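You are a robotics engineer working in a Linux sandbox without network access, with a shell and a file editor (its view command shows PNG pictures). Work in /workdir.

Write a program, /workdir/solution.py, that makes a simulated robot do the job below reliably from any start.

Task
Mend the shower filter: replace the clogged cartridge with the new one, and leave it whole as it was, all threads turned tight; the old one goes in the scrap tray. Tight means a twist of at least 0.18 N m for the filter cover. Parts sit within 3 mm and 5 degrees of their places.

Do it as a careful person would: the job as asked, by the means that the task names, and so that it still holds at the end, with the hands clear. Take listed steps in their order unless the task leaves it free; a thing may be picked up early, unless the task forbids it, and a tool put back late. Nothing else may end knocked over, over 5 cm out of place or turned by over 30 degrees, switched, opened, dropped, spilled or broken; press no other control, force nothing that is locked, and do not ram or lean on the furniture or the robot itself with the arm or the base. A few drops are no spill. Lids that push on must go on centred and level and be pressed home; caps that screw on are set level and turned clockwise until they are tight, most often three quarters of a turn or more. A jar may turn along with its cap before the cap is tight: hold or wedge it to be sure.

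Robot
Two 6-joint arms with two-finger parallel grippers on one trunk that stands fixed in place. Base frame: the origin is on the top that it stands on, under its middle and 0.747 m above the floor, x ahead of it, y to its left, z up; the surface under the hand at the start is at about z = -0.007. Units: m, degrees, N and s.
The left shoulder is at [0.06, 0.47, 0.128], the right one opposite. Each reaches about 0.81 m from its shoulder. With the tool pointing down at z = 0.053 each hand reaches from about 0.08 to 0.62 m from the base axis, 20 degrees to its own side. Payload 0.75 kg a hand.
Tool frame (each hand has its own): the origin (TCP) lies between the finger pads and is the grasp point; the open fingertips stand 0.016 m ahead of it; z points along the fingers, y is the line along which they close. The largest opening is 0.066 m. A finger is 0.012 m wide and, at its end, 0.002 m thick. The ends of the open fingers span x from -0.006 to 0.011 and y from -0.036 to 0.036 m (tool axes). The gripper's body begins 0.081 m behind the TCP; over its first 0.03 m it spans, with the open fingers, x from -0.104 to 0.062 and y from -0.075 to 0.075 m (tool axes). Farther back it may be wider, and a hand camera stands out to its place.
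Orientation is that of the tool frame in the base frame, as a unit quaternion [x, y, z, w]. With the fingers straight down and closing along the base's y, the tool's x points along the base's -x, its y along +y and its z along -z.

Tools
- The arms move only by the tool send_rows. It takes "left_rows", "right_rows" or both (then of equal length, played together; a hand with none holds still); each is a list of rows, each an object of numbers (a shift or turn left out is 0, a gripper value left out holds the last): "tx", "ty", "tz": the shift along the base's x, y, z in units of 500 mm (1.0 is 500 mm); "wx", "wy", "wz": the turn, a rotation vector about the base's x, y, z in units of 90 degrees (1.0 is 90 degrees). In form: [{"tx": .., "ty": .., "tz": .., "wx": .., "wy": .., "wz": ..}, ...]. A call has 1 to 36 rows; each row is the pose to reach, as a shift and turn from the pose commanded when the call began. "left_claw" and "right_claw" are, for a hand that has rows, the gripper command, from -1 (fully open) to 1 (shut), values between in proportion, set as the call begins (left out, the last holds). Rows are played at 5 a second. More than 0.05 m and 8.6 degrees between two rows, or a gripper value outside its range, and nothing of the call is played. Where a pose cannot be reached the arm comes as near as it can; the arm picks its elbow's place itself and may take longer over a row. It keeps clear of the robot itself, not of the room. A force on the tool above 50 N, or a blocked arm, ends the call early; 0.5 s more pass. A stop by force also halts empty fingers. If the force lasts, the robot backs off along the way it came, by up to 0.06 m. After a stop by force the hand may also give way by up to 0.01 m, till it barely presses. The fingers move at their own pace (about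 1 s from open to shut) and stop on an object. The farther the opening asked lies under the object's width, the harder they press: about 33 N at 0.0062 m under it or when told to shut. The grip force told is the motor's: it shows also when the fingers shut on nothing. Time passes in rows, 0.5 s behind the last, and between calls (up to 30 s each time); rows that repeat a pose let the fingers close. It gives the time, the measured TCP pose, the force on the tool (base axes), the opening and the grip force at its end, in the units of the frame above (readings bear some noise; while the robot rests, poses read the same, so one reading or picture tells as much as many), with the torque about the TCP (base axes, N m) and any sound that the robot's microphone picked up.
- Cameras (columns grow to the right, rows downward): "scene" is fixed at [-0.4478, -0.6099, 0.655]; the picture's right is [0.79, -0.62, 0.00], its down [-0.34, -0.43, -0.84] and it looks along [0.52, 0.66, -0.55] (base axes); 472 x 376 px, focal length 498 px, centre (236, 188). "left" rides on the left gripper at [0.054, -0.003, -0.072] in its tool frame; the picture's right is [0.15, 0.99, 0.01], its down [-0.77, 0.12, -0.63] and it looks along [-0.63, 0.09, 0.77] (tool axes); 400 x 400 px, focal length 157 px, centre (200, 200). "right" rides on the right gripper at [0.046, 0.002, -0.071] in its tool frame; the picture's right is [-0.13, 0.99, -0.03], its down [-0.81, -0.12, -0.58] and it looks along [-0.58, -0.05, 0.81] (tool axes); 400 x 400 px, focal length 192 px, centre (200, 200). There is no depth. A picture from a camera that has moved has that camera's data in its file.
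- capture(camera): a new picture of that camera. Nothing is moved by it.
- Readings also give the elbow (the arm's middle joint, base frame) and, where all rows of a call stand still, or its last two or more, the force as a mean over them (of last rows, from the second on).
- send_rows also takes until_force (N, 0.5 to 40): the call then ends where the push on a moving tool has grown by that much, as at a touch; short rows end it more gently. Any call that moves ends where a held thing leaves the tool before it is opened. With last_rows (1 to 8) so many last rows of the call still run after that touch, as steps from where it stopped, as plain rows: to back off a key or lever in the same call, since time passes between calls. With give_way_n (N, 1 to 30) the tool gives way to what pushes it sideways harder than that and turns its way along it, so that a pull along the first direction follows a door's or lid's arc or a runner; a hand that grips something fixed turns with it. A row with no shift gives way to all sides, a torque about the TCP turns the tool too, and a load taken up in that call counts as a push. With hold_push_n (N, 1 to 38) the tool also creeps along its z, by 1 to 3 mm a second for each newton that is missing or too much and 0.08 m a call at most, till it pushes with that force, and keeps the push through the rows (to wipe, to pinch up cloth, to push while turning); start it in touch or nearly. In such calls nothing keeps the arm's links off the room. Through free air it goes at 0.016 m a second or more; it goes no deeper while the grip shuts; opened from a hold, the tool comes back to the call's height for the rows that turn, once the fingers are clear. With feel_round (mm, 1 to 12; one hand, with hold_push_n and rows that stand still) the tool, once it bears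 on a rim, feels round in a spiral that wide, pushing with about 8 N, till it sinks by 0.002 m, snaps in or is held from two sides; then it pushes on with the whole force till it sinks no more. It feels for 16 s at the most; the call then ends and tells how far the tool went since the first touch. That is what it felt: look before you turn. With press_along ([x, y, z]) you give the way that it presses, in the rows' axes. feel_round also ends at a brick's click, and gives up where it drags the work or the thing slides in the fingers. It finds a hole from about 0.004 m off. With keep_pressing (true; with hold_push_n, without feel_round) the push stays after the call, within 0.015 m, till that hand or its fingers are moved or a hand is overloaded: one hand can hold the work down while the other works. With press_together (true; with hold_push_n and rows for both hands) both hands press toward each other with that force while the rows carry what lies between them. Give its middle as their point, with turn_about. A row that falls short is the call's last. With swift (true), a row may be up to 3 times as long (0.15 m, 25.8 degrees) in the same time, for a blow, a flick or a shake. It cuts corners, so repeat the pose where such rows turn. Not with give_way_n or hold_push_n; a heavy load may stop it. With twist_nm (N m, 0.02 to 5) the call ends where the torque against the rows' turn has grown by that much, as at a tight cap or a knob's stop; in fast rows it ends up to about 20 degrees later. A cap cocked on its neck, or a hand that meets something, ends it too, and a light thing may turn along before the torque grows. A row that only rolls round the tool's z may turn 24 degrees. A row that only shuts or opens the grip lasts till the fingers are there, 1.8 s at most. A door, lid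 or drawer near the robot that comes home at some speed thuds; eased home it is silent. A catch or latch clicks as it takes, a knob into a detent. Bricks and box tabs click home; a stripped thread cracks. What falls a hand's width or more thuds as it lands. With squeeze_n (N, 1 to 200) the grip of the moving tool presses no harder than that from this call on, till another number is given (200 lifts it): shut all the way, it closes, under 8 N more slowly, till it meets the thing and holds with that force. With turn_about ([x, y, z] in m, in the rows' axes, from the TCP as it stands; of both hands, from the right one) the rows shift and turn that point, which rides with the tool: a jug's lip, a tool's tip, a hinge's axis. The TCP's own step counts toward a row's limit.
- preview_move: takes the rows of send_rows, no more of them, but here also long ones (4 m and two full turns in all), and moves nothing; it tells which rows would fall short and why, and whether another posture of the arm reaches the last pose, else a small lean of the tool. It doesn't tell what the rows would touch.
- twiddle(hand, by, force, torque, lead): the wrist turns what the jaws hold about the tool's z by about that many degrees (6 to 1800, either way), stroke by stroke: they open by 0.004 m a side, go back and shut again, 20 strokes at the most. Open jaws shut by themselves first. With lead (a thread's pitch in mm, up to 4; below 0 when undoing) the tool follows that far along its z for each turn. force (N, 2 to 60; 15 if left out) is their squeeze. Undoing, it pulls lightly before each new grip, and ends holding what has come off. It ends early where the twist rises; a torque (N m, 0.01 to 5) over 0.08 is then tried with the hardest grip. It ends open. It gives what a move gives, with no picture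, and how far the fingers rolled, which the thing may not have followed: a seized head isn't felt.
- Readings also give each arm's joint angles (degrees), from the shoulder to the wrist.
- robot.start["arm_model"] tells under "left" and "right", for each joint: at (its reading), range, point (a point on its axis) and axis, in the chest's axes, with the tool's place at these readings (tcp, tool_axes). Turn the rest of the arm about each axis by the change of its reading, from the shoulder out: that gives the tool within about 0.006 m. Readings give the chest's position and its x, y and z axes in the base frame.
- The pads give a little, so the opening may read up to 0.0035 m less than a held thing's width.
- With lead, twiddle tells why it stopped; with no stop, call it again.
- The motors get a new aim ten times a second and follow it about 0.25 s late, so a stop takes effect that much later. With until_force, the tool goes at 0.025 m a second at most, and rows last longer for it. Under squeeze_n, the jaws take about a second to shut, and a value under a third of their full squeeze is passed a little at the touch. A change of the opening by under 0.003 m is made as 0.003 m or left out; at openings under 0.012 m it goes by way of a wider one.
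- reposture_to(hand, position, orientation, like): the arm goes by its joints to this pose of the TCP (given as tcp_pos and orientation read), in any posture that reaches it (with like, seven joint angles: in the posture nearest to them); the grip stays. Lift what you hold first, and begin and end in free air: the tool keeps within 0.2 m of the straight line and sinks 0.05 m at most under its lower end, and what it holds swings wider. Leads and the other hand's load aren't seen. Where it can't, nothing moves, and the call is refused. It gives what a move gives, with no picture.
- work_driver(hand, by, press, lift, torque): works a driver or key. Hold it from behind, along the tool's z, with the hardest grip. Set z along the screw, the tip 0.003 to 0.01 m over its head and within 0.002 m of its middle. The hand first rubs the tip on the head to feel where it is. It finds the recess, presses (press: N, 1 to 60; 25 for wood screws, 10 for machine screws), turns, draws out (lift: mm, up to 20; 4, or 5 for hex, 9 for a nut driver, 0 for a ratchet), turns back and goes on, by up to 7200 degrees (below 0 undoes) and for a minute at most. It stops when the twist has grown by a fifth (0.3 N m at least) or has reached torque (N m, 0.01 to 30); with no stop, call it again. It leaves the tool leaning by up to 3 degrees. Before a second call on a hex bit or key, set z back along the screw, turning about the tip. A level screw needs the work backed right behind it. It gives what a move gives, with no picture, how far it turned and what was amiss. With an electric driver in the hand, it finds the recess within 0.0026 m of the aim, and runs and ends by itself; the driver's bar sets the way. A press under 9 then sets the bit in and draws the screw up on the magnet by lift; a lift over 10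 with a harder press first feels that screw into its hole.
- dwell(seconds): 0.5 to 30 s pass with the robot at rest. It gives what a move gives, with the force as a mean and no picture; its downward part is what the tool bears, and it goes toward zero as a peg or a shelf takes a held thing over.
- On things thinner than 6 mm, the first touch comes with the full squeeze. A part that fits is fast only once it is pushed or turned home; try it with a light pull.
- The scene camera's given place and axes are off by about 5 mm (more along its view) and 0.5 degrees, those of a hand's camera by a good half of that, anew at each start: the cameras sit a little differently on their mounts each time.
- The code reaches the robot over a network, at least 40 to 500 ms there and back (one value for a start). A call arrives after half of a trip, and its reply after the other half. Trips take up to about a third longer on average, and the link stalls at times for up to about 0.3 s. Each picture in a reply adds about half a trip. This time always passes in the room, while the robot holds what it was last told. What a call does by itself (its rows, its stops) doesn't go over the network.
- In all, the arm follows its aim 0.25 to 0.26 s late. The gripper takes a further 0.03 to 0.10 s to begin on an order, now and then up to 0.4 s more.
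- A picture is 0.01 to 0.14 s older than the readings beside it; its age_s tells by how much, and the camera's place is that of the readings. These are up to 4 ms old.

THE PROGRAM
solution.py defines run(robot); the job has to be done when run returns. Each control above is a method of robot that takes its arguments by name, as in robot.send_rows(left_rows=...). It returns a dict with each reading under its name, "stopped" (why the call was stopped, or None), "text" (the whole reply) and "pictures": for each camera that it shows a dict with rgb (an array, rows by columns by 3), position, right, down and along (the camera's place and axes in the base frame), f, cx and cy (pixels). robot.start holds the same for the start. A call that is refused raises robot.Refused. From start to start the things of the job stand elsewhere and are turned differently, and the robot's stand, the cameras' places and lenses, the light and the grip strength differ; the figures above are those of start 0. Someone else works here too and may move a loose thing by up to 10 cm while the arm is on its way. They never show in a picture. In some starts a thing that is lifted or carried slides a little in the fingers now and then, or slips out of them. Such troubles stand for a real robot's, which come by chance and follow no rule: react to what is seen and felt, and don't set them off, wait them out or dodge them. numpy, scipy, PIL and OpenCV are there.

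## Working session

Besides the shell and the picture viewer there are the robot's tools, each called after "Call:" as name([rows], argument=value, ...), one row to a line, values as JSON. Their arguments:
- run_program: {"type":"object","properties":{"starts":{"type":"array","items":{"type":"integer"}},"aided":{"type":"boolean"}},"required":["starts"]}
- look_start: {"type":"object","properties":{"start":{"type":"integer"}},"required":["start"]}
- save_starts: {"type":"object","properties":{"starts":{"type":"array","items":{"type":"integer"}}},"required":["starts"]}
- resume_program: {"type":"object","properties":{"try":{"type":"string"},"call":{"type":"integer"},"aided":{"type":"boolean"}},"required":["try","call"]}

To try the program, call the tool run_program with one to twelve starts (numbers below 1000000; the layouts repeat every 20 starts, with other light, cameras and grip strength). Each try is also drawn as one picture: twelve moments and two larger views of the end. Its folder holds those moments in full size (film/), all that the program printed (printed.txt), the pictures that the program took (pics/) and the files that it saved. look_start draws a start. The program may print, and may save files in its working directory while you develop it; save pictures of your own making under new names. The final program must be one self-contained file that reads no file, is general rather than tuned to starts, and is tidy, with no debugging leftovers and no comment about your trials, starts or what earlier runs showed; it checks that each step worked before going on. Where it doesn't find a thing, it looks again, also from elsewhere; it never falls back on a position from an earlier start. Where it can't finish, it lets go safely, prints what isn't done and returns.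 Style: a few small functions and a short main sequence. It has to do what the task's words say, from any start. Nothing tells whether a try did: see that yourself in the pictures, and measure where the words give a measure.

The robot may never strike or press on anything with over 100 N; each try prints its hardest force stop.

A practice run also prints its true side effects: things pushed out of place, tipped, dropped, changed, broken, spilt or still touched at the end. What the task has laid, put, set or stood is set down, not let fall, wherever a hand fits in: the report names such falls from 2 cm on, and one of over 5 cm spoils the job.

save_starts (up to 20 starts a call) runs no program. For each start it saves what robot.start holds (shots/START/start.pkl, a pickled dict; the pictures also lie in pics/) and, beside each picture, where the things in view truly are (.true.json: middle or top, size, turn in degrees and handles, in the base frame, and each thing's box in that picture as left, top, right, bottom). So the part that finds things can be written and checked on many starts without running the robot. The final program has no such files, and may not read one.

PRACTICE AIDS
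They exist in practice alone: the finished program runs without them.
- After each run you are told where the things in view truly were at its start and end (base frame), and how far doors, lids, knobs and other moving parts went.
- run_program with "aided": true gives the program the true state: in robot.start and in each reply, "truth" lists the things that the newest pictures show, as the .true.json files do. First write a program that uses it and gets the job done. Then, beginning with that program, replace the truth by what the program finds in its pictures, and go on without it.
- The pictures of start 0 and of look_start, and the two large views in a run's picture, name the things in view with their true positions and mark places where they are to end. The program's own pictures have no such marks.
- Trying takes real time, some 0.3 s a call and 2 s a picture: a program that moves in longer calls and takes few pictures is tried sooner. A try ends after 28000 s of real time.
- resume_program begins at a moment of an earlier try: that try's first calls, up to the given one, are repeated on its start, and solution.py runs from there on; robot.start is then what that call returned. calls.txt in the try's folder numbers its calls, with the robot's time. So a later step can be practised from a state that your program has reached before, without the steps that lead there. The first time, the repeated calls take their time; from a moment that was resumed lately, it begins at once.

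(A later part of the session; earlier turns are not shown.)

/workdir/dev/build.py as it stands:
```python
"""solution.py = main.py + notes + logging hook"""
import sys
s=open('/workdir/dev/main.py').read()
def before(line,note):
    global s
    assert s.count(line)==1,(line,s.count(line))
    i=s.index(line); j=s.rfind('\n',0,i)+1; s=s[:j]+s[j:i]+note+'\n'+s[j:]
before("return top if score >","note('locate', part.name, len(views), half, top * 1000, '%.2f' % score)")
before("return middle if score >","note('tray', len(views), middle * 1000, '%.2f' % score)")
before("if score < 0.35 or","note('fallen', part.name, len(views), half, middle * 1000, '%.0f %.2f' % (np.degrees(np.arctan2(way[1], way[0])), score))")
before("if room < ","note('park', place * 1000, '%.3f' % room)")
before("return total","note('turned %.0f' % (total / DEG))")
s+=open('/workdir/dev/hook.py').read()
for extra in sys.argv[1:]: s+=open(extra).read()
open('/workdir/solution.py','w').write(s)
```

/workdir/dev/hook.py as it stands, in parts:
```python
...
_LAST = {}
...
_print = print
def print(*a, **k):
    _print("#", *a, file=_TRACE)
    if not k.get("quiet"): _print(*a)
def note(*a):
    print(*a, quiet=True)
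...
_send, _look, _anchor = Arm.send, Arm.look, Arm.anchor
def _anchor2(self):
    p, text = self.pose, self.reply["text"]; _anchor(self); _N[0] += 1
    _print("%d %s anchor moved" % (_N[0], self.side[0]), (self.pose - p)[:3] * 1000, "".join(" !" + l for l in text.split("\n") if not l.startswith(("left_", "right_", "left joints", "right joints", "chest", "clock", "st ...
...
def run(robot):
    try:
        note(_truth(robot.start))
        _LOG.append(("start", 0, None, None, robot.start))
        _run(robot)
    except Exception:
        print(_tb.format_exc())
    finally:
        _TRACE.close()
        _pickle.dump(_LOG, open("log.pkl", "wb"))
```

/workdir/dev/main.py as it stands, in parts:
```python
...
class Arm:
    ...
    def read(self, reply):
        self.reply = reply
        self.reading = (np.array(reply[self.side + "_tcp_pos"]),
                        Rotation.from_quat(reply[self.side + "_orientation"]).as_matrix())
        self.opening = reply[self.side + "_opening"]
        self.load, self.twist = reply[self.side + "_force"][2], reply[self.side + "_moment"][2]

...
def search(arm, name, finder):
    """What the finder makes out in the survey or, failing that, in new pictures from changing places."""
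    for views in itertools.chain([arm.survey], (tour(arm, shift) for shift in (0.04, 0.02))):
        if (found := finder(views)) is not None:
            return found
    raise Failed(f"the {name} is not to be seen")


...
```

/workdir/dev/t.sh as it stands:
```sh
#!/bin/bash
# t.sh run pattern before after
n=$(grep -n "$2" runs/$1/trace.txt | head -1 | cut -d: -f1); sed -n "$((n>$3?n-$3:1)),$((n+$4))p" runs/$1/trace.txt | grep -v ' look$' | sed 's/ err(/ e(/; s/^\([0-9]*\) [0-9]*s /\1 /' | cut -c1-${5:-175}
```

Call:
run_program(starts=[21,22,45,60,61,62,63,64,65,66,67,68], aided=true)

```text
start 21: the program ran to its end; ended at 518 s after 303 calls; force stops 0; side effects: none; picture: runs/033_start21/film.png
truly, at the start (base frame, m): new cartridge middle [0.169, -0.316, 0.052], turned -59.0 degrees; filter cover middle [0.149, -0.089, 0.106], turned 10.0 degrees; clogged cartridge middle [0.149, -0.089, 0.096], turned -92.0 degrees; scrap top [0.227, 0.209, 0.002], turned -86.0 degrees; leaflet middle [0.432, -0.1, 0.136], turned -95.0 degrees; cross handle middle [0.29, -0.434, 0.008], turned -19.0 degrees; scrap tray middle [0.227, 0.209, 0.014], turned -86.0 degrees; tape measure middle [0.471, -0.65, 0.032], turned -83.0 degrees
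truly, at the end (base frame, m): new cartridge middle [0.149, -0.09, 0.096], turned -95.0 degrees; filter cover middle [0.128, -0.317, 0.028], turned -133.0 degrees; clogged cartridge middle [0.226, 0.212, 0.056], turned -53.0 degrees; scrap top [0.227, 0.209, 0.002], turned -86.0 degrees; cross handle middle [0.29, -0.434, 0.008], turned -19.0 degrees; scrap tray middle [0.227, 0.209, 0.014], turned -86.0 degrees; leaflet middle [0.432, -0.1, 0.136], turned -95.0 degrees
Traceback (most recent call last):
  File "solution.py", line 872, in run
    _run(robot)
    ~~~~^^^^^^^
  File "solution.py", line 816, in run
    attempt(refit_cover, right, seat, cover)
    ~~~~~~~^^^^^^^^^^^^^^^^^^^^^^^^^^^^^^^^^
  File "solution.py", line 790, in attempt
    return step(arm, *known)
  File "solution.py", line 769, in refit_cover
    pick(arm, COVER, [cover], seat)
    ~~~~^^^^^^^^^^^^^^^^^^^^^^^^^^^
  File "solution.py", line 618, in pick
    lift(arm, part, seat)
    ~~~~^^^^^^^^^^^^^^^^^
  File "solution.py", line 553, in lift
    arm.move(arm.above(seat[2] + CARRY_RISE), step=0.006)
    ~~~~~~~~^^^^^^^^^^^^^^^^^^^^^^^^^^^^^^^^^^^^^^^^^^^^^
  File "solution.py", line 207, in move
    if self.probe(goal, step, **options):
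       ~~~~~~~~~~^^^^^^^^^^^^^^^^^^^^^^^
  File "solution.py", line 203, in probe
    return any(self.send(path[first:first + 21], **options) for first in range(0, len(path), 21))
  File "solution.py", line 203, in <genexpr>
    return any(self.send(path[first:first + 21], **options) for first in range(0, len(path), 21))
               ~~~~~~~~~^^^^^^^^^^^^^^^^^^^^^^^^^^^^^^^^^^^
  File "solution.py", line 858, in _send2
    self.twist, self.opening * 1000, _truth(r), " STOP " + s if s else "", "".join(" !" + l for l in r["text"].split("\n") if not l.startswith(("left_", "right_", "left joints", "right joints", "chest", "clock", "stopped", "stops so")))), file=_TRACE)
                                                ~~~~~~~~~^~~
TypeError: can only concatenate str (not "bool") to str

start 22: the program ran to its end; ended at 560 s after 337 calls; force stops 0; side effects: none; picture: runs/033_start22/film.png
truly, at the start (base frame, m): new cartridge middle [0.114, -0.236, 0.051], turned -32.0 degrees; filter cover middle [0.187, -0.073, 0.101], turned 29.0 degrees; clogged cartridge middle [0.187, -0.073, 0.092], turned -77.0 degrees; scrap top [0.167, 0.228, 0.004], turned -65.0 degrees; leaflet middle [0.486, -0.126, 0.124], turned -83.0 degrees; scrap tray middle [0.167, 0.228, 0.016], turned -65.0 degrees; cross handle middle [0.389, -0.41, 0.009], turned 47.0 degrees
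truly, at the end (base frame, m): new cartridge middle [0.187, -0.073, 0.092], turned -156.0 degrees; filter cover middle [0.187, -0.073, 0.103], turned 85.0 degrees; clogged cartridge middle [0.167, 0.234, 0.055], turned -50.0 degrees; scrap top [0.167, 0.228, 0.004], turned -65.0 degrees; scrap tray middle [0.167, 0.228, 0.016], turned -65.0 degrees; cross handle middle [0.389, -0.41, 0.009], turned 47.0 degrees; leaflet middle [0.486, -0.126, 0.124], turned -83.0 degrees
Traceback (most recent call last):
  File "solution.py", line 872, in run
    _run(robot)
    ~~~~^^^^^^^
  File "solution.py", line 816, in run
    attempt(refit_cover, right, seat, cover)
    ~~~~~~~^^^^^^^^^^^^^^^^^^^^^^^^^^^^^^^^^
  File "solution.py", line 790, in attempt
    return step(arm, *known)
  File "solution.py", line 778, in refit_cover
    if screw_on(arm, seat) < 360 * DEG:
       ~~~~~~~~^^^^^^^^^^^
  File "solution.py", line 673, in screw_on
    stopped = arm.probe(pose_at(seat, height - 0.0006, min(roll + 71 * DEG, STROKE)),
  File "solution.py", line 203, in probe
    return any(self.send(path[first:first + 21], **options) for first in range(0, len(path), 21))
  File "solution.py", line 203, in <genexpr>
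    return any(self.send(path[first:first + 21], **options) for first in range(0, len(path), 21))
               ~~~~~~~~~^^^^^^^^^^^^^^^^^^^^^^^^^^^^^^^^^^^
  File "solution.py", line 858, in _send2
    self.twist, self.opening * 1000, _truth(r), " STOP " + s if s else "", "".join(" !" + l for l in r["text"].split("\n") if not l.startswith(("left_", "right_", "left joints", "right joints", "chest", "clock", "stopped", "stops so")))), file=_TRACE)
                                                ~~~~~~~~~^~~
TypeError: can only concatenate str (not "bool") to str

start 45: the program ran to its end; ended at 467 s after 296 calls; force stops 0; side effects: none; picture: runs/033_start45/film.png
truly, at the start (base frame, m): new cartridge middle [0.293, -0.252, 0.044], turned 79.0 degrees; filter cover middle [0.345, -0.09, 0.095], turned -18.0 degrees; clogged cartridge middle [0.345, -0.09, 0.085], turned -88.0 degrees; scrap top [0.385, 0.21, -0.004], turned -82.0 degrees; scrap tray middle [0.385, 0.21, 0.008], turned -82.0 degrees; leaflet middle [0.618, -0.157, 0.119], turned -99.0 degrees
truly, at the end (base frame, m): new cartridge middle [0.345, -0.091, 0.085], turned 27.0 degrees; filter cover middle [0.135, -0.265, 0.02], turned -9.0 degrees; clogged cartridge middle [0.389, 0.214, 0.048], turned -34.0 degrees; scrap top [0.385, 0.21, -0.004], turned -82.0 degrees; scrap tray middle [0.385, 0.21, 0.008], turned -82.0 degrees
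Traceback (most recent call last):
  File "solution.py", line 872, in run
    _run(robot)
    ~~~~^^^^^^^
  File "solution.py", line 816, in run
    attempt(refit_cover, right, seat, cover)
    ~~~~~~~^^^^^^^^^^^^^^^^^^^^^^^^^^^^^^^^^
  File "solution.py", line 790, in attempt
    return step(arm, *known)
  File "solution.py", line 769, in refit_cover
    pick(arm, COVER, [cover], seat)
    ~~~~^^^^^^^^^^^^^^^^^^^^^^^^^^^
  File "solution.py", line 618, in pick
    lift(arm, part, seat)
    ~~~~^^^^^^^^^^^^^^^^^
  File "solution.py", line 553, in lift
    arm.move(arm.above(seat[2] + CARRY_RISE), step=0.006)
    ~~~~~~~~^^^^^^^^^^^^^^^^^^^^^^^^^^^^^^^^^^^^^^^^^^^^^
  File "solution.py", line 207, in move
    if self.probe(goal, step, **options):
       ~~~~~~~~~~^^^^^^^^^^^^^^^^^^^^^^^
  File "solution.py", line 203, in probe
    return any(self.send(path[first:first + 21], **options) for first in range(0, len(path), 21))
  File "solution.py", line 203, in <genexpr>
    return any(self.send(path[first:first + 21], **options) for first in range(0, len(path), 21))
               ~~~~~~~~~^^^^^^^^^^^^^^^^^^^^^^^^^^^^^^^^^^^
  File "solution.py", line 858, in _send2
    self.twist, self.opening * 1000, _truth(r), " STOP " + s if s else "", "".join(" !" + l for l in r["text"].split("\n") if not l.startswith(("left_", "right_", "left joints", "right joints", "chest", "clock", "stopped", "stops so")))), file=_TRACE)
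                                                ~~~~~~~~~^~~
TypeError: can only concatenate str (not "bool") to str

start 60: the program ran to its end; ended at 560 s after 340 calls; force stops 0; side effects: none; picture: runs/033_start60/film.png
truly, at the start (base frame, m): new cartridge middle [0.019, -0.307, 0.046], turned 38.0 degrees; filter cover middle [0.1, -0.052, 0.1], turned 127.0 degrees; clogged cartridge middle [0.1, -0.052, 0.089], turned -91.0 degrees; scrap top [0.148, 0.252, -0.003], turned -92.0 degrees; cross handle middle [0.193, -0.467, 0.002], turned -17.0 degrees; tape measure middle [0.489, -0.614, 0.029], turned -130.0 degrees; scrap tray middle [0.148, 0.252, 0.01], turned -92.0 degrees; leaflet middle [0.391, 0.072, 0.121], turned -109.0 degrees
truly, at the end (base frame, m): new cartridge middle [0.1, -0.053, 0.089], turned -43.0 degrees; filter cover middle [0.1, -0.052, 0.098], turned -75.0 degrees; clogged cartridge middle [0.148, 0.249, 0.05], turned -69.0 degrees; scrap top [0.147, 0.253, -0.003], turned -92.0 degrees; cross handle middle [0.193, -0.467, 0.002], turned -17.0 degrees; scrap tray middle [0.147, 0.253, 0.01], turned -92.0 degrees; leaflet middle [0.391, 0.072, 0.121], turned -109.0 degrees
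Traceback (most recent call last):
  File "solution.py", line 872, in run
    _run(robot)
    ~~~~^^^^^^^
  File "solution.py", line 816, in run
    attempt(refit_cover, right, seat, cover)
    ~~~~~~~^^^^^^^^^^^^^^^^^^^^^^^^^^^^^^^^^
  File "solution.py", line 790, in attempt
    return step(arm, *known)
  File "solution.py", line 778, in refit_cover
    if screw_on(arm, seat) < 360 * DEG:
       ~~~~~~~~^^^^^^^^^^^
  File "solution.py", line 673, in screw_on
    stopped = arm.probe(pose_at(seat, height - 0.0006, min(roll + 71 * DEG, STROKE)),
  File "solution.py", line 203, in probe
    return any(self.send(path[first:first + 21], **options) for first in range(0, len(path), 21))
  File "solution.py", line 203, in <genexpr>
    return any(self.send(path[first:first + 21], **options) for first in range(0, len(path), 21))
               ~~~~~~~~~^^^^^^^^^^^^^^^^^^^^^^^^^^^^^^^^^^^
  File "solution.py", line 858, in _send2
    self.twist, self.opening * 1000, _truth(r), " STOP " + s if s else "", "".join(" !" + l for l in r["text"].split("\n") if not l.startswith(("left_", "right_", "left joints", "right joints", "chest", "clock", "stopped", "stops so")))), file=_TRACE)
                                                ~~~~~~~~~^~~
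TypeError: can only concatenate str (not "bool") to str

start 61: the program ran to its end; ended at 567 s after 345 calls; force stops 0; side effects: none; picture: runs/033_start61/film.png
truly, at the start (base frame, m): new cartridge middle [0.169, -0.316, 0.052], turned -59.0 degrees; filter cover middle [0.149, -0.089, 0.106], turned 10.0 degrees; clogged cartridge middle [0.149, -0.089, 0.096], turned -92.0 degrees; scrap top [0.227, 0.209, 0.002], turned -86.0 degrees; leaflet middle [0.432, -0.1, 0.136], turned -95.0 degrees; cross handle middle [0.29, -0.434, 0.008], turned -19.0 degrees; scrap tray middle [0.227, 0.209, 0.014], turned -86.0 degrees
truly, at the end (base frame, m): new cartridge middle [0.15, -0.089, 0.096], turned -112.0 degrees; filter cover middle [0.149, -0.089, 0.105], turned 145.0 degrees; clogged cartridge middle [0.227, 0.205, 0.056], turned -54.0 degrees; scrap top [0.227, 0.209, 0.002], turned -86.0 degrees; cross handle middle [0.29, -0.434, 0.008], turned -19.0 degrees; scrap tray middle [0.227, 0.209, 0.014], turned -86.0 degrees; leaflet middle [0.432, -0.1, 0.136], turned -95.0 degrees
Done: the new cartridge is in, the cover is tight and the old cartridge is in the tray.

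start 62: the program ran to its end; ended at 613 s after 323 calls; force stops 0; side effects: sf cover is still touched; picture: runs/033_start62/film.png
truly, at the start (base frame, m): new cartridge middle [0.114, -0.236, 0.051], turned -32.0 degrees; filter cover middle [0.187, -0.073, 0.101], turned 29.0 degrees; clogged cartridge middle [0.187, -0.073, 0.092], turned -77.0 degrees; scrap top [0.167, 0.228, 0.004], turned -65.0 degrees; cross handle middle [0.389, -0.41, 0.009], turned 47.0 degrees; leaflet middle [0.486, -0.126, 0.124], turned -83.0 degrees; scrap tray middle [0.167, 0.228, 0.016], turned -65.0 degrees; tape measure middle [0.644, -0.599, 0.034], turned -143.0 degrees
truly, at the end (base frame, m): new cartridge middle [0.187, -0.074, 0.092], turned -155.0 degrees; filter cover middle [0.187, -0.073, 0.1], turned 50.0 degrees; clogged cartridge middle [0.163, 0.232, 0.055], turned -55.0 degrees; scrap top [0.167, 0.228, 0.004], turned -65.0 degrees; leaflet middle [0.486, -0.126, 0.124], turned -83.0 degrees; scrap tray middle [0.167, 0.228, 0.016], turned -65.0 degrees; cross handle middle [0.389, -0.41, 0.009], turned 47.0 degrees
Traceback (most recent call last):
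  File "solution.py", line 790, in attempt
    return step(arm, *known)
  File "solution.py", line 778, in refit_cover
    if screw_on(arm, seat) < 360 * DEG:
       ~~~~~~~~^^^^^^^^^^^
  File "solution.py", line 673, in screw_on
    stopped = arm.probe(pose_at(seat, height - 0.0006, min(roll + 71 * DEG, STROKE)),
  File "solution.py", line 203, in probe
    return any(self.send(path[first:first + 21], **options) for first in range(0, len(path), 21))
  File "solution.py", line 203, in <genexpr>
    return any(self.send(path[first:first + 21], **options) for first in range(0, len(path), 21))
               ~~~~~~~~~^^^^^^^^^^^^^^^^^^^^^^^^^^^^^^^^^^^
  File "solution.py", line 858, in _send2
    self.twist, self.opening * 1000, _truth(r), " STOP " + s if s else "", "".join(" !" + l for l in r["text"].split("\n") if not l.startswith(("left_", "right_", "left joints", "right joints", "chest", "clock", "stopped", "stops so")))), file=_TRACE)
                                                ~~~~~~~~~^~~
TypeError: can only concatenate str (not "bool") to str

During handling of the above exception, another exception occurred:

Traceback (most recent call last):
  File "solution.py", line 872, in run
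    _run(robot)
    ~~~~^^^^^^^
  File "solution.py", line 816, in run
    attempt(refit_cover, right, seat, cover)
    ~~~~~~~^^^^^^^^^^^^^^^^^^^^^^^^^^^^^^^^^
  File "solution.py", line 796, in attempt
    let_go(arm)
    ~~~~~~^^^^^
  File "solution.py", line 636, in let_go
    arm.lower(0.02, 4)
    ~~~~~~~~~^^^^^^^^^
  File "solution.py", line 240, in lower
    stopped = self.probe(self.above(before - 0.003), push=push)
  File "solution.py", line 203, in probe
    return any(self.send(path[first:first + 21], **options) for first in range(0, len(path), 21))
  File "solution.py", line 203, in <genexpr>
    return any(self.send(path[first:first + 21], **options) for first in range(0, len(path), 21))
               ~~~~~~~~~^^^^^^^^^^^^^^^^^^^^^^^^^^^^^^^^^^^
  File "solution.py", line 858, in _send2
    self.twist, self.opening * 1000, _truth(r), " STOP " + s if s else "", "".join(" !" + l for l in r["text"].split("\n") if not l.startswith(("left_", "right_", "left joints", "right joints", "chest", "clock", "stopped", "stops so")))), file=_TRACE)
                                                ~~~~~~~~~^~~
TypeError: can only concatenate str (not "bool") to str

start 63: the program ran to its end; ended at 510 s after 308 calls; force stops 0; side effects: none; picture: runs/033_start63/film.png
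truly, at the start (base frame, m): new cartridge middle [0.175, -0.088, 0.048], turned 49.0 degrees; filter cover middle [0.093, -0.153, 0.1], turned -98.0 degrees; clogged cartridge middle [0.093, -0.153, 0.091], turned -98.0 degrees; scrap top [0.202, 0.115, -0.002], turned -107.0 degrees; cross handle middle [0.237, -0.541, 0.003], turned -19.0 degrees; tape measure middle [0.333, -0.701, 0.026], turned -64.0 degrees; leaflet middle [0.376, -0.163, 0.134], turned -91.0 degrees
truly, at the end (base frame, m): new cartridge middle [0.093, -0.153, 0.091], turned 0.0 degrees; filter cover middle [0.093, -0.153, 0.102], turned -45.0 degrees; clogged cartridge middle [0.225, 0.111, 0.052], turned -45.0 degrees; scrap top [0.202, 0.115, -0.002], turned -107.0 degrees; leaflet middle [0.376, -0.163, 0.134], turned -91.0 degrees; cross handle middle [0.237, -0.541, 0.003], turned -19.0 degrees; scrap tray middle [0.202, 0.115, 0.011], turned -107.0 degrees
Traceback (most recent call last):
  File "solution.py", line 872, in run
    _run(robot)
    ~~~~^^^^^^^
  File "solution.py", line 816, in run
    attempt(refit_cover, right, seat, cover)
    ~~~~~~~^^^^^^^^^^^^^^^^^^^^^^^^^^^^^^^^^
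  File "solution.py", line 790, in attempt
    return step(arm, *known)
  File "solution.py", line 778, in refit_cover
    if screw_on(arm, seat) < 360 * DEG:
       ~~~~~~~~^^^^^^^^^^^
  File "solution.py", line 673, in screw_on
    stopped = arm.probe(pose_at(seat, height - 0.0006, min(roll + 71 * DEG, STROKE)),
  File "solution.py", line 203, in probe
    return any(self.send(path[first:first + 21], **options) for first in range(0, len(path), 21))
  File "solution.py", line 203, in <genexpr>
    return any(self.send(path[first:first + 21], **options) for first in range(0, len(path), 21))
               ~~~~~~~~~^^^^^^^^^^^^^^^^^^^^^^^^^^^^^^^^^^^
  File "solution.py", line 858, in _send2
    self.twist, self.opening * 1000, _truth(r), " STOP " + s if s else "", "".join(" !" + l for l in r["text"].split("\n") if not l.startswith(("left_", "right_", "left joints", "right joints", "chest", "clock", "stopped", "stops so")))), file=_TRACE)
                                                ~~~~~~~~~^~~
TypeError: can only concatenate str (not "bool") to str

start 64: the program ran to its end; ended at 718 s after 348 calls; force stops 0; side effects: none; picture: runs/033_start64/film.png
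truly, at the start (base frame, m): new cartridge middle [0.095, -0.181, 0.043], turned 101.0 degrees; filter cover middle [0.171, -0.039, 0.091], turned 114.0 degrees; clogged cartridge middle [0.171, -0.039, 0.081], turned -59.0 degrees; scrap top [0.076, 0.233, -0.001], turned -57.0 degrees; leaflet middle [0.404, 0.151, 0.137], turned -60.0 degrees; cross handle middle [0.489, -0.237, 0.004], turned 16.0 degrees; scrap tray middle [0.076, 0.233, 0.011], turned -57.0 degrees
truly, at the end (base frame, m): new cartridge middle [0.17, -0.039, 0.081], turned -25.0 degrees; filter cover middle [0.171, -0.039, 0.089], turned 138.0 degrees; clogged cartridge middle [0.08, 0.233, 0.047], turned -66.0 degrees; scrap top [0.076, 0.233, -0.001], turned -57.0 degrees; leaflet middle [0.404, 0.151, 0.137], turned -60.0 degrees; scrap tray middle [0.076, 0.233, 0.011], turned -57.0 degrees; cross handle middle [0.489, -0.237, 0.004], turned 16.0 degrees
Done: the new cartridge is in, the cover is tight and the old cartridge is in the tray.

start 65: the program ran to its end; ended at 664 s after 362 calls; force stops 0; side effects: none; picture: runs/033_start65/film.png
truly, at the start (base frame, m): new cartridge middle [0.293, -0.252, 0.044], turned 79.0 degrees; filter cover middle [0.345, -0.09, 0.095], turned -18.0 degrees; clogged cartridge middle [0.345, -0.09, 0.085], turned -88.0 degrees; scrap top [0.385, 0.21, -0.004], turned -82.0 degrees; scrap tray middle [0.385, 0.21, 0.008], turned -82.0 degrees; leaflet middle [0.618, -0.157, 0.119], turned -99.0 degrees; cross handle middle [0.549, -0.437, 0.0], turned -40.0 degrees
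truly, at the end (base frame, m): new cartridge middle [0.345, -0.091, 0.086], turned 11.0 degrees; filter cover middle [0.345, -0.09, 0.095], turned 141.0 degrees; clogged cartridge middle [0.388, 0.21, 0.048], turned -37.0 degrees; scrap top [0.385, 0.21, -0.004], turned -82.0 degrees; scrap tray middle [0.385, 0.21, 0.008], turned -82.0 degrees
Traceback (most recent call last):
  File "solution.py", line 872, in run
    _run(robot)
    ~~~~^^^^^^^
  File "solution.py", line 816, in run
    attempt(refit_cover, right, seat, cover)
    ~~~~~~~^^^^^^^^^^^^^^^^^^^^^^^^^^^^^^^^^
  File "solution.py", line 790, in attempt
    return step(arm, *known)
  File "solution.py", line 778, in refit_cover
    if screw_on(arm, seat) < 360 * DEG:
       ~~~~~~~~^^^^^^^^^^^
  File "solution.py", line 673, in screw_on
    stopped = arm.probe(pose_at(seat, height - 0.0006, min(roll + 71 * DEG, STROKE)),
  File "solution.py", line 203, in probe
    return any(self.send(path[first:first + 21], **options) for first in range(0, len(path), 21))
  File "solution.py", line 203, in <genexpr>
    return any(self.send(path[first:first + 21], **options) for first in range(0, len(path), 21))
               ~~~~~~~~~^^^^^^^^^^^^^^^^^^^^^^^^^^^^^^^^^^^
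  File "solution.py", line 858, in _send2
    self.twist, self.opening * 1000, _truth(r), " STOP " + s if s else "", "".join(" !" + l for l in r["text"].split("\n") if not l.startswith(("left_", "right_", "left joints", "right joints", "chest", "clock", "stopped", "stops so")))), file=_TRACE)
                                                ~~~~~~~~~^~~
TypeError: can only concatenate str (not "bool") to str

start 66: the program ran to its end; ended at 717 s after 352 calls; force stops 0; side effects: none; picture: runs/033_start66/film.png
truly, at the start (base frame, m): new cartridge middle [0.298, -0.196, 0.043], turned -62.0 degrees; filter cover middle [0.221, -0.1, 0.091], turned 31.0 degrees; clogged cartridge middle [0.221, -0.1, 0.082], turned -57.0 degrees; scrap top [0.101, 0.188, -0.002], turned -47.0 degrees; leaflet middle [0.402, 0.145, 0.125], turned -58.0 degrees; cross handle middle [0.504, -0.372, 0.003], turned -1.0 degrees; scrap tray middle [0.101, 0.188, 0.011], turned -47.0 degrees
truly, at the end (base frame, m): new cartridge middle [0.221, -0.101, 0.082], turned -74.0 degrees; filter cover middle [0.221, -0.1, 0.09], turned 2.0 degrees; clogged cartridge middle [0.1, 0.184, 0.047], turned -46.0 degrees; scrap top [0.101, 0.188, -0.002], turned -47.0 degrees; leaflet middle [0.402, 0.145, 0.125], turned -58.0 degrees; scrap tray middle [0.101, 0.188, 0.011], turned -47.0 degrees; cross handle middle [0.504, -0.372, 0.003], turned -1.0 degrees
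Done: the new cartridge is in, the cover is tight and the old cartridge is in the tray.

start 67: the program ran to its end; ended at 432 s after 286 calls; force stops 0; side effects: none; picture: runs/033_start67/film.png
truly, at the start (base frame, m): new cartridge middle [0.241, -0.241, 0.046], turned -113.0 degrees; filter cover middle [0.204, -0.088, 0.096], turned 85.0 degrees; clogged cartridge middle [0.204, -0.088, 0.086], turned -97.0 degrees; scrap top [0.315, 0.187, 0.0], turned -100.0 degrees; leaflet middle [0.434, -0.195, 0.136], turned -94.0 degrees; scrap tray middle [0.315, 0.187, 0.012], turned -100.0 degrees; cross handle middle [0.271, -0.482, 0.005], turned -8.0 degrees
truly, at the end (base frame, m): new cartridge middle [0.205, -0.088, 0.086], turned 159.0 degrees; filter cover middle [0.074, -0.207, 0.042], turned 92.0 degrees; clogged cartridge middle [0.319, 0.186, 0.05], turned -57.0 degrees; scrap top [0.315, 0.187, 0.0], turned -100.0 degrees; cross handle middle [0.271, -0.482, 0.005], turned -8.0 degrees; leaflet middle [0.434, -0.195, 0.136], turned -94.0 degrees; scrap tray middle [0.315, 0.187, 0.012], turned -100.0 degrees
Traceback (most recent call last):
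  File "solution.py", line 872, in run
    _run(robot)
    ~~~~^^^^^^^
  File "solution.py", line 816, in run
    attempt(refit_cover, right, seat, cover)
    ~~~~~~~^^^^^^^^^^^^^^^^^^^^^^^^^^^^^^^^^
  File "solution.py", line 790, in attempt
    return step(arm, *known)
  File "solution.py", line 769, in refit_cover
    pick(arm, COVER, [cover], seat)
    ~~~~^^^^^^^^^^^^^^^^^^^^^^^^^^^
  File "solution.py", line 618, in pick
    lift(arm, part, seat)
    ~~~~^^^^^^^^^^^^^^^^^
  File "solution.py", line 553, in lift
    arm.move(arm.above(seat[2] + CARRY_RISE), step=0.006)
    ~~~~~~~~^^^^^^^^^^^^^^^^^^^^^^^^^^^^^^^^^^^^^^^^^^^^^
  File "solution.py", line 207, in move
    if self.probe(goal, step, **options):
       ~~~~~~~~~~^^^^^^^^^^^^^^^^^^^^^^^
  File "solution.py", line 203, in probe
    return any(self.send(path[first:first + 21], **options) for first in range(0, len(path), 21))
  File "solution.py", line 203, in <genexpr>
    return any(self.send(path[first:first + 21], **options) for first in range(0, len(path), 21))
               ~~~~~~~~~^^^^^^^^^^^^^^^^^^^^^^^^^^^^^^^^^^^
  File "solution.py", line 858, in _send2
    self.twist, self.opening * 1000, _truth(r), " STOP " + s if s else "", "".join(" !" + l for l in r["text"].split("\n") if not l.startswith(("left_", "right_", "left joints", "right joints", "chest", "clock", "stopped", "stops so")))), file=_TRACE)
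                                                ~~~~~~~~~^~~
TypeError: can only concatenate str (not "bool") to str

start 68: the program ran to its end; ended at 699 s after 328 calls; force stops 0; side effects: none; picture: runs/033_start68/film.png
truly, at the start (base frame, m): new cartridge middle [0.124, -0.153, 0.045], turned -7.0 degrees; filter cover middle [0.184, -0.126, 0.093], turned -81.0 degrees; clogged cartridge middle [0.184, -0.126, 0.084], turned -81.0 degrees; scrap top [0.196, 0.178, 0.0], turned -93.0 degrees; scrap tray middle [0.196, 0.178, 0.012], turned -93.0 degrees; cross handle middle [0.464, -0.466, 0.005], turned 52.0 degrees; leaflet middle [0.5, -0.158, 0.133], turned -84.0 degrees; tape measure middle [0.577, -0.625, 0.03], turned -100.0 degrees
truly, at the end (base frame, m): new cartridge middle [0.185, -0.127, 0.084], turned 179.0 degrees; filter cover middle [0.184, -0.126, 0.093], turned -178.0 degrees; clogged cartridge middle [0.198, 0.182, 0.049], turned -42.0 degrees; scrap top [0.196, 0.178, 0.0], turned -93.0 degrees; scrap tray middle [0.196, 0.178, 0.012], turned -93.0 degrees; cross handle middle [0.464, -0.466, 0.005], turned 52.0 degrees; leaflet middle [0.5, -0.158, 0.133], turned -84.0 degrees
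Traceback (most recent call last):
  File "solution.py", line 872, in run
    _run(robot)
    ~~~~^^^^^^^
  File "solution.py", line 816, in run
    attempt(refit_cover, right, seat, cover)
    ~~~~~~~^^^^^^^^^^^^^^^^^^^^^^^^^^^^^^^^^
  File "solution.py", line 790, in attempt
    return step(arm, *known)
  File "solution.py", line 778, in refit_cover
    if screw_on(arm, seat) < 360 * DEG:
       ~~~~~~~~^^^^^^^^^^^
  File "solution.py", line 673, in screw_on
    stopped = arm.probe(pose_at(seat, height - 0.0006, min(roll + 71 * DEG, STROKE)),
  File "solution.py", line 203, in probe
    return any(self.send(path[first:first + 21], **options) for first in range(0, len(path), 21))
  File "solution.py", line 203, in <genexpr>
    return any(self.send(path[first:first + 21], **options) for first in range(0, len(path), 21))
               ~~~~~~~~~^^^^^^^^^^^^^^^^^^^^^^^^^^^^^^^^^^^
  File "solution.py", line 858, in _send2
    self.twist, self.opening * 1000, _truth(r), " STOP " + s if s else "", "".join(" !" + l for l in r["text"].split("\n") if not l.startswith(("left_", "right_", "left joints", "right joints", "chest", "clock", "stopped", "stops so")))), file=_TRACE)
                                                ~~~~~~~~~^~~
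TypeError: can only concatenate str (not "bool") to str
```

```bash
cd /workdir && python3 - <<'E'
p='dev/hook.py'; s=open(p).read()
s=s.replace('''    p, text = self.pose, self.reply["text"]; _anchor(self)''','''    _LAST["stop"] = self.reply.get("stopped")
    p, text = self.pose, self.reply["text"]; _anchor(self)''')
s=s.replace('" STOP " + s if s else ""','" STOP %s" % _LAST["stop"] if s else ""')
s=s.replace("print(_tb.format_exc())","note(_tb.format_exc()); _print(_tb.format_exc()[-300:])")
open(p,'w').write(s)
E
for r in 21 45 67; do dev/t.sh 033_start$r "Traceback" 11 -4 200; echo; done; python3 dev/slides.py runs/033_* | cut -c1-200
```

```text
# locate cover 1 0.04 [  10.5 -220.    97.7] 0.64
293 r r/pick/take/take_standing/settle/probe at(8.7,-217.2,69.3 r0) e(-1.3,1.8,1.7,0.6,-0.2,0.3) F(0,1,4) Mz0.08 op65.9
294 r r/pick/take/take_standing/settle/probe at(9.4,-218.9,68.2 r-0) e(-0.6,0.1,0.6,-0.2,-0.1,-0.3) F(0,-0,2) Mz0.04 op65.9
295 r fit_cover/pick/take/take_standing/grip at(9.6,-219.0,68.1 r-0) e(-0.4,0.0,0.5,-0.2,-0.1,-0.4) F(-1,-2,2) Mz0.02 op58.4 cov(18,-219,49 y-59 t0)
296 r attempt/refit_cover/pick/lift/probe at(11.0,-218.1,190.9 r0) e(1.0,0.9,-65.7,0.1,-0.1,0.0) F(-1,0,-6) Mz-0.01 op58.0 cov(19,-219,171 y-63 t0)
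297 r anchor moved [0. 0. 0.]  !heard: thud
299 r attempt/let_go/release/probe at(9.8,-218.9,253.9 r0) e(-0.2,0.1,-0.1,0.3,0.2,0.3) F(0,-3,-1) Mz-0.04 op0.0
300 r attempt/let_go/release at(9.5,-218.5,253.8 r0) e(-0.5,0.5,-0.1,0.4,-0.1,0.3) F(1,-4,-4) Mz0.02 op65.5

286 r r/pick/take/take_standing/settle/probe at(156.9,-184.7,116.7 r0) e(-0.1,-0.2,-1.3,0.0,-0.0,0.0) F(4,9,-0) Mz-0.03 op65.6
# locate cover 1 0.04 [ 157.  -183.5   93. ] 0.67
288 r r/pick/take/take_standing/settle/probe at(157.0,-185.2,62.6 r0) e(-0.0,-0.7,-0.4,-0.1,-0.1,0.2) F(1,1,4) Mz-0.02 op65.6
289 r fit_cover/pick/take/take_standing/grip at(156.8,-185.2,62.3 r0) e(-0.2,-0.7,-0.7,-0.1,-0.1,0.4) F(0,4,9) Mz0.08 op56.1 cov(155,-182,40 y-92 t0)
290 r anchor moved [0. 0. 0.] 
292 r attempt/let_go/release/probe at(157.9,-183.6,103.7 r-0) e(0.9,0.9,-0.0,0.1,-0.1,-0.2) F(2,5,-3) Mz-0.07 op0.0
293 r attempt/let_go/release at(157.9,-183.9,103.7 r-0) e(0.9,0.6,-0.0,0.1,-0.1,-0.2) F(1,5,-4) Mz-0.08 op66.0

# locate cover 1 0.04 [  68.  -205.    88.3] 0.71
276 r r/pick/take/take_standing/settle/probe at(67.1,-205.4,58.5 r15) e(-0.9,-0.9,0.2,-0.0,0.2,0.5) F(0,0,5) Mz0.00 op65.9
277 r r/pick/take/take_standing/settle/probe at(67.8,-203.3,57.7 r15) e(-0.2,1.2,-0.7,0.1,-0.2,-0.1) F(0,-7,-1) Mz-0.04 op65.9
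278 r r/pick/take/take_standing/settle/probe at(69.3,-203.5,59.1 r15) e(1.3,1.0,0.8,0.1,-0.0,0.0) F(-0,2,-4) Mz-0.03 op65.9
279 r fit_cover/pick/take/take_standing/grip at(69.2,-203.1,60.3 r15) e(1.2,1.4,1.9,0.3,-0.0,-0.1) F(1,0,0) Mz-0.03 op54.2 cov(75,-206,42 y92 t0)
280 r anchor moved [-0.2 -0.4  0. ] 
282 r attempt/let_go/release/probe at(68.7,-203.8,131.7 r15) e(0.7,0.7,0.1,0.2,-0.1,-0.2) F(0,-0,-1) Mz0.02 op0.0
283 r attempt/let_go/release at(68.4,-205.1,131.6 r15) e(0.4,-0.6,0.0,-0.2,-0.0,-0.2) F(-0,-2,-3) Mz0.01 op65.5

033_start21 179 old slid 24>22 t1>25; 183 old slid 21>23 t24>1; 299 cov LOST 205mm t91
033_start22 181 old slid 23>20 t0>24; 185 old slid 20>21 t25>1
033_start45 168 old slid 25>18 t2>36; 170 old slid 18>22 t36>34; 172 old slid 22>27 t34>1; 292 cov LOST 88mm t91
033_start60 168 old slid 22>19 t1>20; 172 old slid 19>20 t20>1
033_start61 178 old slid 18>16 t0>24; 182 old slid 15>19 t24>0
033_start62 112 cov slid 25>58 t1>1; 163 old slid 21>19 t0>24; 167 old slid 18>21 t24>0
033_start63 157 old slid 24>30 t1>31; 161 old slid 30>35 t30>5; 182 old LOST 9mm t0
033_start64 172 old slid 15>19 t2>1; 173 old slid 19>18 t1>20; 177 old slid 18>19 t20>0
033_start65 163 old slid 26>32 t0>0; 166 old slid 32>29 t1>33; 170 old slid 29>34 t32>4; 271 cov moved 61mm t0
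033_start66 179 old slid 20>18 t0>28; 183 old slid 18>21 t28>1
033_start67 166 old slid 26>24 t1>24; 170 old slid 24>27 t24>0
033_start68 148 old slid 18>16 t1>31; 152 old slid 16>18 t31>0; 204 new slid 18>32 t0>0; 271 cov slid 13>17 t1>3
```

```bash
cd /workdir && python3 dev/build.py && dev/t.sh 033_start62 "Traceback" 9 -1 220; dev/t.sh 033_start61 "grip_cover/grip" 0 4 200
```

```text
313 r it_cover/screw_on/regrip/release/probe at(197.3,-75.9,120.7 r140) e(0.8,1.1,-0.0,-0.1,0.1,0.1) F(2,9,2) Mz0.00 op54.6
314 r pt/refit_cover/screw_on/regrip/release at(197.3,-75.9,120.7 r140) e(0.8,1.1,-0.0,-0.1,0.1,0.1) F(-1,1,0) Mz-0.04 op65.6
315 r empt/refit_cover/screw_on/regrip/probe at(197.9,-75.2,120.5 r-3) e(1.4,1.8,-0.1,0.1,-0.2,137.0) F(2,4,-1) Mz-0.09 op65.6
316 r empt/refit_cover/screw_on/regrip/probe at(196.6,-76.3,119.0 r-139) e(0.1,0.7,-1.6,-0.0,0.2,0.6) F(0,0,-3) Mz-0.06 op65.6
317 r tempt/refit_cover/screw_on/regrip/grip at(196.7,-76.4,119.0 r-140) e(0.2,0.6,-1.6,-0.0,0.2,0.3) F(2,5,-0) Mz0.00 op55.4 cov(187,-73,102 y-147 t0)
318 r attempt/refit_cover/screw_on/probe at(197.0,-75.7,118.6 r-69) e(0.5,1.3,0.2,0.4,-0.0,-0.1) F(2,8,0) Mz0.02 op55.4 cov(187,-73,101 y142 t0)
319 r attempt/refit_cover/screw_on/probe at(197.5,-75.8,118.1 r2) e(1.0,1.2,0.1,0.8,-0.5,-0.4) F(4,9,-4) Mz0.01 op55.4 cov(187,-73,101 y71 t0)
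320 r anchor moved [0. 0. 0.] 
322 r anchor moved [0. 0. 0.] 
69 r attempt/remove_cover/grip_cover/grip at(138.7,-86.7,127.7 r70) e(-0.3,-0.2,0.0,0.0,0.1,0.2) F(2,7,-0) Mz0.03 op58.1
70 r attempt/remove_cover/probe at(138.6,-86.7,127.7 r72) e(-0.4,-0.2,-0.0,0.1,-0.0,-0.6) F(1,-0,-0) Mz0.06 op58.1 cov(149,-89,106 y8 t0)
71 r attempt/remove_cover/probe at(138.6,-86.7,127.7 r76) e(-0.4,-0.2,-0.0,0.1,-0.0,-0.4) F(1,6,2) Mz0.03 op58.1 cov(149,-89,106 y5 t0)
72 r attempt/remove_cover/probe at(138.7,-86.7,127.7 r78) e(-0.3,-0.2,-0.0,0.1,-0.1,-0.9) F(-1,-6,-2) Mz0.14 op58.1 cov(149,-89,106 y2 t0)
73 r attempt/remove_cover/probe at(138.6,-86.8,127.7 r81) e(-0.4,-0.3,-0.0,-0.0,-0.1,-0.8) F(1,4,0) Mz0.14 op58.1 cov(149,-89,106 y-1 t0)
```

Call:
run_program(starts=[21,45,67,62,13,69], aided=true)

```text
start 21: the program ran to its end; ended at 613 s after 342 calls; force stops 0; side effects: none; picture: runs/034_start21/film.png
truly, at the start (base frame, m): new cartridge middle [0.169, -0.316, 0.052], turned -59.0 degrees; filter cover middle [0.149, -0.089, 0.106], turned 10.0 degrees; clogged cartridge middle [0.149, -0.089, 0.096], turned -92.0 degrees; scrap top [0.227, 0.209, 0.002], turned -86.0 degrees; leaflet middle [0.432, -0.1, 0.136], turned -95.0 degrees; cross handle middle [0.29, -0.434, 0.008], turned -19.0 degrees; scrap tray middle [0.227, 0.209, 0.014], turned -86.0 degrees; tape measure middle [0.471, -0.65, 0.032], turned -83.0 degrees
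truly, at the end (base frame, m): new cartridge middle [0.149, -0.09, 0.096], turned -128.0 degrees; filter cover middle [0.149, -0.089, 0.105], turned 141.0 degrees; clogged cartridge middle [0.225, 0.213, 0.056], turned -52.0 degrees; scrap top [0.228, 0.208, 0.002], turned -86.0 degrees; cross handle middle [0.29, -0.434, 0.008], turned -19.0 degrees; scrap tray middle [0.228, 0.208, 0.014], turned -86.0 degrees; leaflet middle [0.432, -0.1, 0.136], turned -95.0 degrees
Done: the new cartridge is in, the cover is tight and the old cartridge is in the tray.

start 45: the program ran to its end; ended at 561 s after 339 calls; force stops 0; side effects: none; picture: runs/034_start45/film.png
truly, at the start (base frame, m): new cartridge middle [0.293, -0.252, 0.044], turned 79.0 degrees; filter cover middle [0.345, -0.09, 0.095], turned -18.0 degrees; clogged cartridge middle [0.345, -0.09, 0.085], turned -88.0 degrees; scrap top [0.385, 0.21, -0.004], turned -82.0 degrees; scrap tray middle [0.385, 0.21, 0.008], turned -82.0 degrees; leaflet middle [0.618, -0.157, 0.119], turned -99.0 degrees
truly, at the end (base frame, m): new cartridge middle [0.346, -0.091, 0.085], turned 29.0 degrees; filter cover middle [0.345, -0.09, 0.095], turned 128.0 degrees; clogged cartridge middle [0.387, 0.213, 0.048], turned -35.0 degrees; scrap top [0.386, 0.209, -0.004], turned -82.0 degrees; scrap tray middle [0.386, 0.209, 0.008], turned -82.0 degrees
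Done: the new cartridge is in, the cover is tight and the old cartridge is in the tray.

start 67: the program ran to its end; ended at 534 s after 331 calls; force stops 0; side effects: none; picture: runs/034_start67/film.png
truly, at the start (base frame, m): new cartridge middle [0.241, -0.241, 0.046], turned -113.0 degrees; filter cover middle [0.204, -0.088, 0.096], turned 85.0 degrees; clogged cartridge middle [0.204, -0.088, 0.086], turned -97.0 degrees; scrap top [0.315, 0.187, 0.0], turned -100.0 degrees; leaflet middle [0.434, -0.195, 0.136], turned -94.0 degrees; scrap tray middle [0.315, 0.187, 0.012], turned -100.0 degrees; cross handle middle [0.271, -0.482, 0.005], turned -8.0 degrees
truly, at the end (base frame, m): new cartridge middle [0.204, -0.088, 0.086], turned 159.0 degrees; filter cover middle [0.204, -0.088, 0.095], turned 132.0 degrees; clogged cartridge middle [0.32, 0.185, 0.05], turned -55.0 degrees; scrap top [0.315, 0.187, 0.0], turned -100.0 degrees; cross handle middle [0.271, -0.482, 0.005], turned -8.0 degrees; leaflet middle [0.434, -0.195, 0.136], turned -94.0 degrees; scrap tray middle [0.315, 0.187, 0.012], turned -100.0 degrees
Done: the new cartridge is in, the cover is tight and the old cartridge is in the tray.

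start 62: the program ran to its end; ended at 626 s after 339 calls; force stops 0; side effects: none; picture: runs/034_start62/film.png
truly, at the start (base frame, m): new cartridge middle [0.114, -0.236, 0.051], turned -32.0 degrees; filter cover middle [0.187, -0.073, 0.101], turned 29.0 degrees; clogged cartridge middle [0.187, -0.073, 0.092], turned -77.0 degrees; scrap top [0.167, 0.228, 0.004], turned -65.0 degrees; cross handle middle [0.389, -0.41, 0.009], turned 47.0 degrees; leaflet middle [0.486, -0.126, 0.124], turned -83.0 degrees; scrap tray middle [0.167, 0.228, 0.016], turned -65.0 degrees; tape measure middle [0.644, -0.599, 0.034], turned -143.0 degrees
truly, at the end (base frame, m): new cartridge middle [0.187, -0.073, 0.092], turned -155.0 degrees; filter cover middle [0.187, -0.073, 0.1], turned 126.0 degrees; clogged cartridge middle [0.167, 0.233, 0.055], turned -57.0 degrees; scrap top [0.167, 0.228, 0.004], turned -65.0 degrees; scrap tray middle [0.167, 0.228, 0.016], turned -65.0 degrees; cross handle middle [0.389, -0.41, 0.009], turned 47.0 degrees; leaflet middle [0.486, -0.126, 0.124], turned -83.0 degrees
Done: the new cartridge is in, the cover is tight and the old cartridge is in the tray.

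start 13: the program ran to its end; ended at 682 s after 352 calls; force stops 0; side effects: none; picture: runs/034_start13/film.png
truly, at the start (base frame, m): new cartridge middle [0.174, -0.028, 0.048], turned -15.0 degrees; filter cover middle [0.108, -0.077, 0.098], turned -84.0 degrees; clogged cartridge middle [0.108, -0.077, 0.089], turned -84.0 degrees; scrap top [0.127, 0.216, 0.001], turned -86.0 degrees; leaflet middle [0.394, -0.118, 0.138], turned -87.0 degrees; scrap tray middle [0.127, 0.216, 0.012], turned -86.0 degrees; cross handle middle [0.338, -0.508, 0.006], turned -19.0 degrees
truly, at the end (base frame, m): new cartridge middle [0.107, -0.077, 0.089], turned -127.0 degrees; filter cover middle [0.108, -0.077, 0.098], turned -72.0 degrees; clogged cartridge middle [0.126, 0.211, 0.052], turned -62.0 degrees; scrap top [0.127, 0.216, 0.001], turned -86.0 degrees; cross handle middle [0.338, -0.508, 0.006], turned -19.0 degrees; scrap tray middle [0.127, 0.216, 0.012], turned -86.0 degrees; leaflet middle [0.394, -0.118, 0.138], turned -87.0 degrees; tape measure middle [0.483, -0.559, 0.031], turned -142.0 degrees
Done: the new cartridge is in, the cover is tight and the old cartridge is in the tray.

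start 69: the program ran to its end; ended at 595 s after 307 calls; force stops 0; side effects: none; picture: runs/034_start69/film.png
truly, at the start (base frame, m): new cartridge middle [0.158, -0.275, 0.048], turned -62.0 degrees; filter cover middle [0.175, -0.02, 0.099], turned -91.0 degrees; clogged cartridge middle [0.175, -0.02, 0.09], turned -91.0 degrees; scrap top [0.25, 0.261, 0.0], turned -84.0 degrees; leaflet middle [0.415, -0.118, 0.127], turned -93.0 degrees; scrap tray middle [0.25, 0.261, 0.012], turned -84.0 degrees; cross handle middle [0.37, -0.429, 0.004], turned 56.0 degrees
truly, at the end (base frame, m): new cartridge middle [0.175, -0.02, 0.09], turned -145.0 degrees; filter cover middle [0.175, -0.02, 0.099], turned -80.0 degrees; clogged cartridge middle [0.251, 0.261, 0.052], turned -61.0 degrees; scrap top [0.25, 0.261, 0.0], turned -84.0 degrees; scrap tray middle [0.25, 0.261, 0.012], turned -84.0 degrees; cross handle middle [0.37, -0.429, 0.004], turned 56.0 degrees; leaflet middle [0.415, -0.118, 0.127], turned -93.0 degrees; tape measure middle [0.476, -0.57, 0.026], turned -76.0 degrees
Done: the new cartridge is in, the cover is tight and the old cartridge is in the tray.
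```

```bash
cd /workdir && python3 - <<'E'
import glob,re
for f in sorted(glob.glob('runs/034*/trace.txt')+glob.glob('runs/033_start6[146]/trace.txt')):
    L=open(f).read().split('\n')
    pre=[re.search(r'Mz(\S+)',l).group(1) for l in L if 'attempt/remove_cover/probe' in l]
    so=[l for l in L if 'screw_on/probe' in l][-9:]
    print(f[5:-10],'pre',' '.join(pre),'| end',' '.join('%s:%s'%(re.search(r' r(-?\d+)\)',l).group(1),re.search(r'Mz(\S+)',l).group(1)) for l in so), [l for l in L if 'turned' in l or 'crack' in l])
E
```

```text
033_start61 pre 0.06 0.03 0.14 0.14 0.10 0.06 0.10 0.04 0.07 0.07 0.09 0.11 0.06 0.09 0.13 0.13 0.07 0.05 0.04 0.05 0.11 0.08 0.05 0.11 | end 2:0.04 72:0.07 140:0.06 -70:0.19 -68:0.22 -66:0.22 -63:0.23 -62:0.51 -62:0.02 ['# turned 637']
033_start64 pre 0.04 0.10 0.07 0.10 0.09 0.08 0.09 0.04 0.04 0.06 0.02 0.07 0.05 0.02 0.02 0.02 0.05 0.06 0.09 0.08 0.09 0.04 0.04 0.06 | end 2:0.05 73:0.06 140:0.04 -69:0.04 2:0.06 72:0.24 73:0.38 73:0.58 73:0.02 ['# turned 773']
033_start66 pre 0.09 0.09 0.08 0.05 0.05 0.10 0.06 0.08 0.06 0.10 0.09 0.09 0.08 0.09 0.09 0.07 0.12 0.08 0.10 0.05 0.14 0.20 | end 140:0.01 -69:0.04 2:0.02 72:0.21 75:0.17 78:0.14 80:0.21 80:0.68 80:0.07 ['# turned 780']
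034_start13 pre 0.39 | end -69:-0.01 2:-0.02 72:0.06 140:0.05 -69:0.03 2:-0.01 43:-0.04 43:0.61 43:0.00 ['# turned 742']
034_start21 pre 0.05 0.07 0.02 0.06 0.03 0.05 0.07 0.04 0.11 0.05 0.06 0.07 0.08 0.06 0.06 0.04 0.08 0.07 0.07 0.07 0.05 0.05 0.06 0.10 | end 0:0.06 71:0.05 140:0.04 -71:0.20 -69:0.30 -67:0.29 -65:0.25 -65:0.50 -65:-0.03 ['# turned 635']
034_start45 pre 0.03 0.05 0.07 0.00 0.05 -0.02 0.03 0.05 0.01 0.08 0.06 0.06 0.07 0.07 0.10 0.15 0.14 0.23 | end -127:0.01 -124:0.04 -53:0.05 18:0.08 89:0.00 140:0.00 -97:-0.02 -97:0.60 -97:-0.01 ['# turned 602']
034_start62 pre 0.06 0.08 0.05 0.05 0.09 0.03 0.02 0.03 0.02 0.01 0.03 -0.01 0.03 0.01 0.02 0.04 0.00 0.05 0.02 0.05 0.04 0.05 0.08 0.07 | end 140:0.11 -69:-0.01 2:0.02 72:0.02 140:0.01 -69:0.09 -44:-0.04 -44:0.47 -44:0.00 ['# turned 656']
034_start67 pre 0.08 0.02 0.05 0.05 0.03 0.10 0.05 0.07 0.01 0.04 0.09 0.08 0.07 0.07 0.07 0.05 0.04 0.07 0.03 0.12 0.09 0.11 0.12 0.12 | end 2:0.03 72:0.05 140:-0.01 -69:0.09 1:0.07 72:0.08 113:0.05 113:0.64 113:0.05 ['# turned 812']
034_start69 pre 0.54 | end 1:0.09 72:0.04 139:0.00 -69:0.11 2:0.14 5:0.00 43:0.03 44:0.72 43:0.07 ['# turned 742']
```

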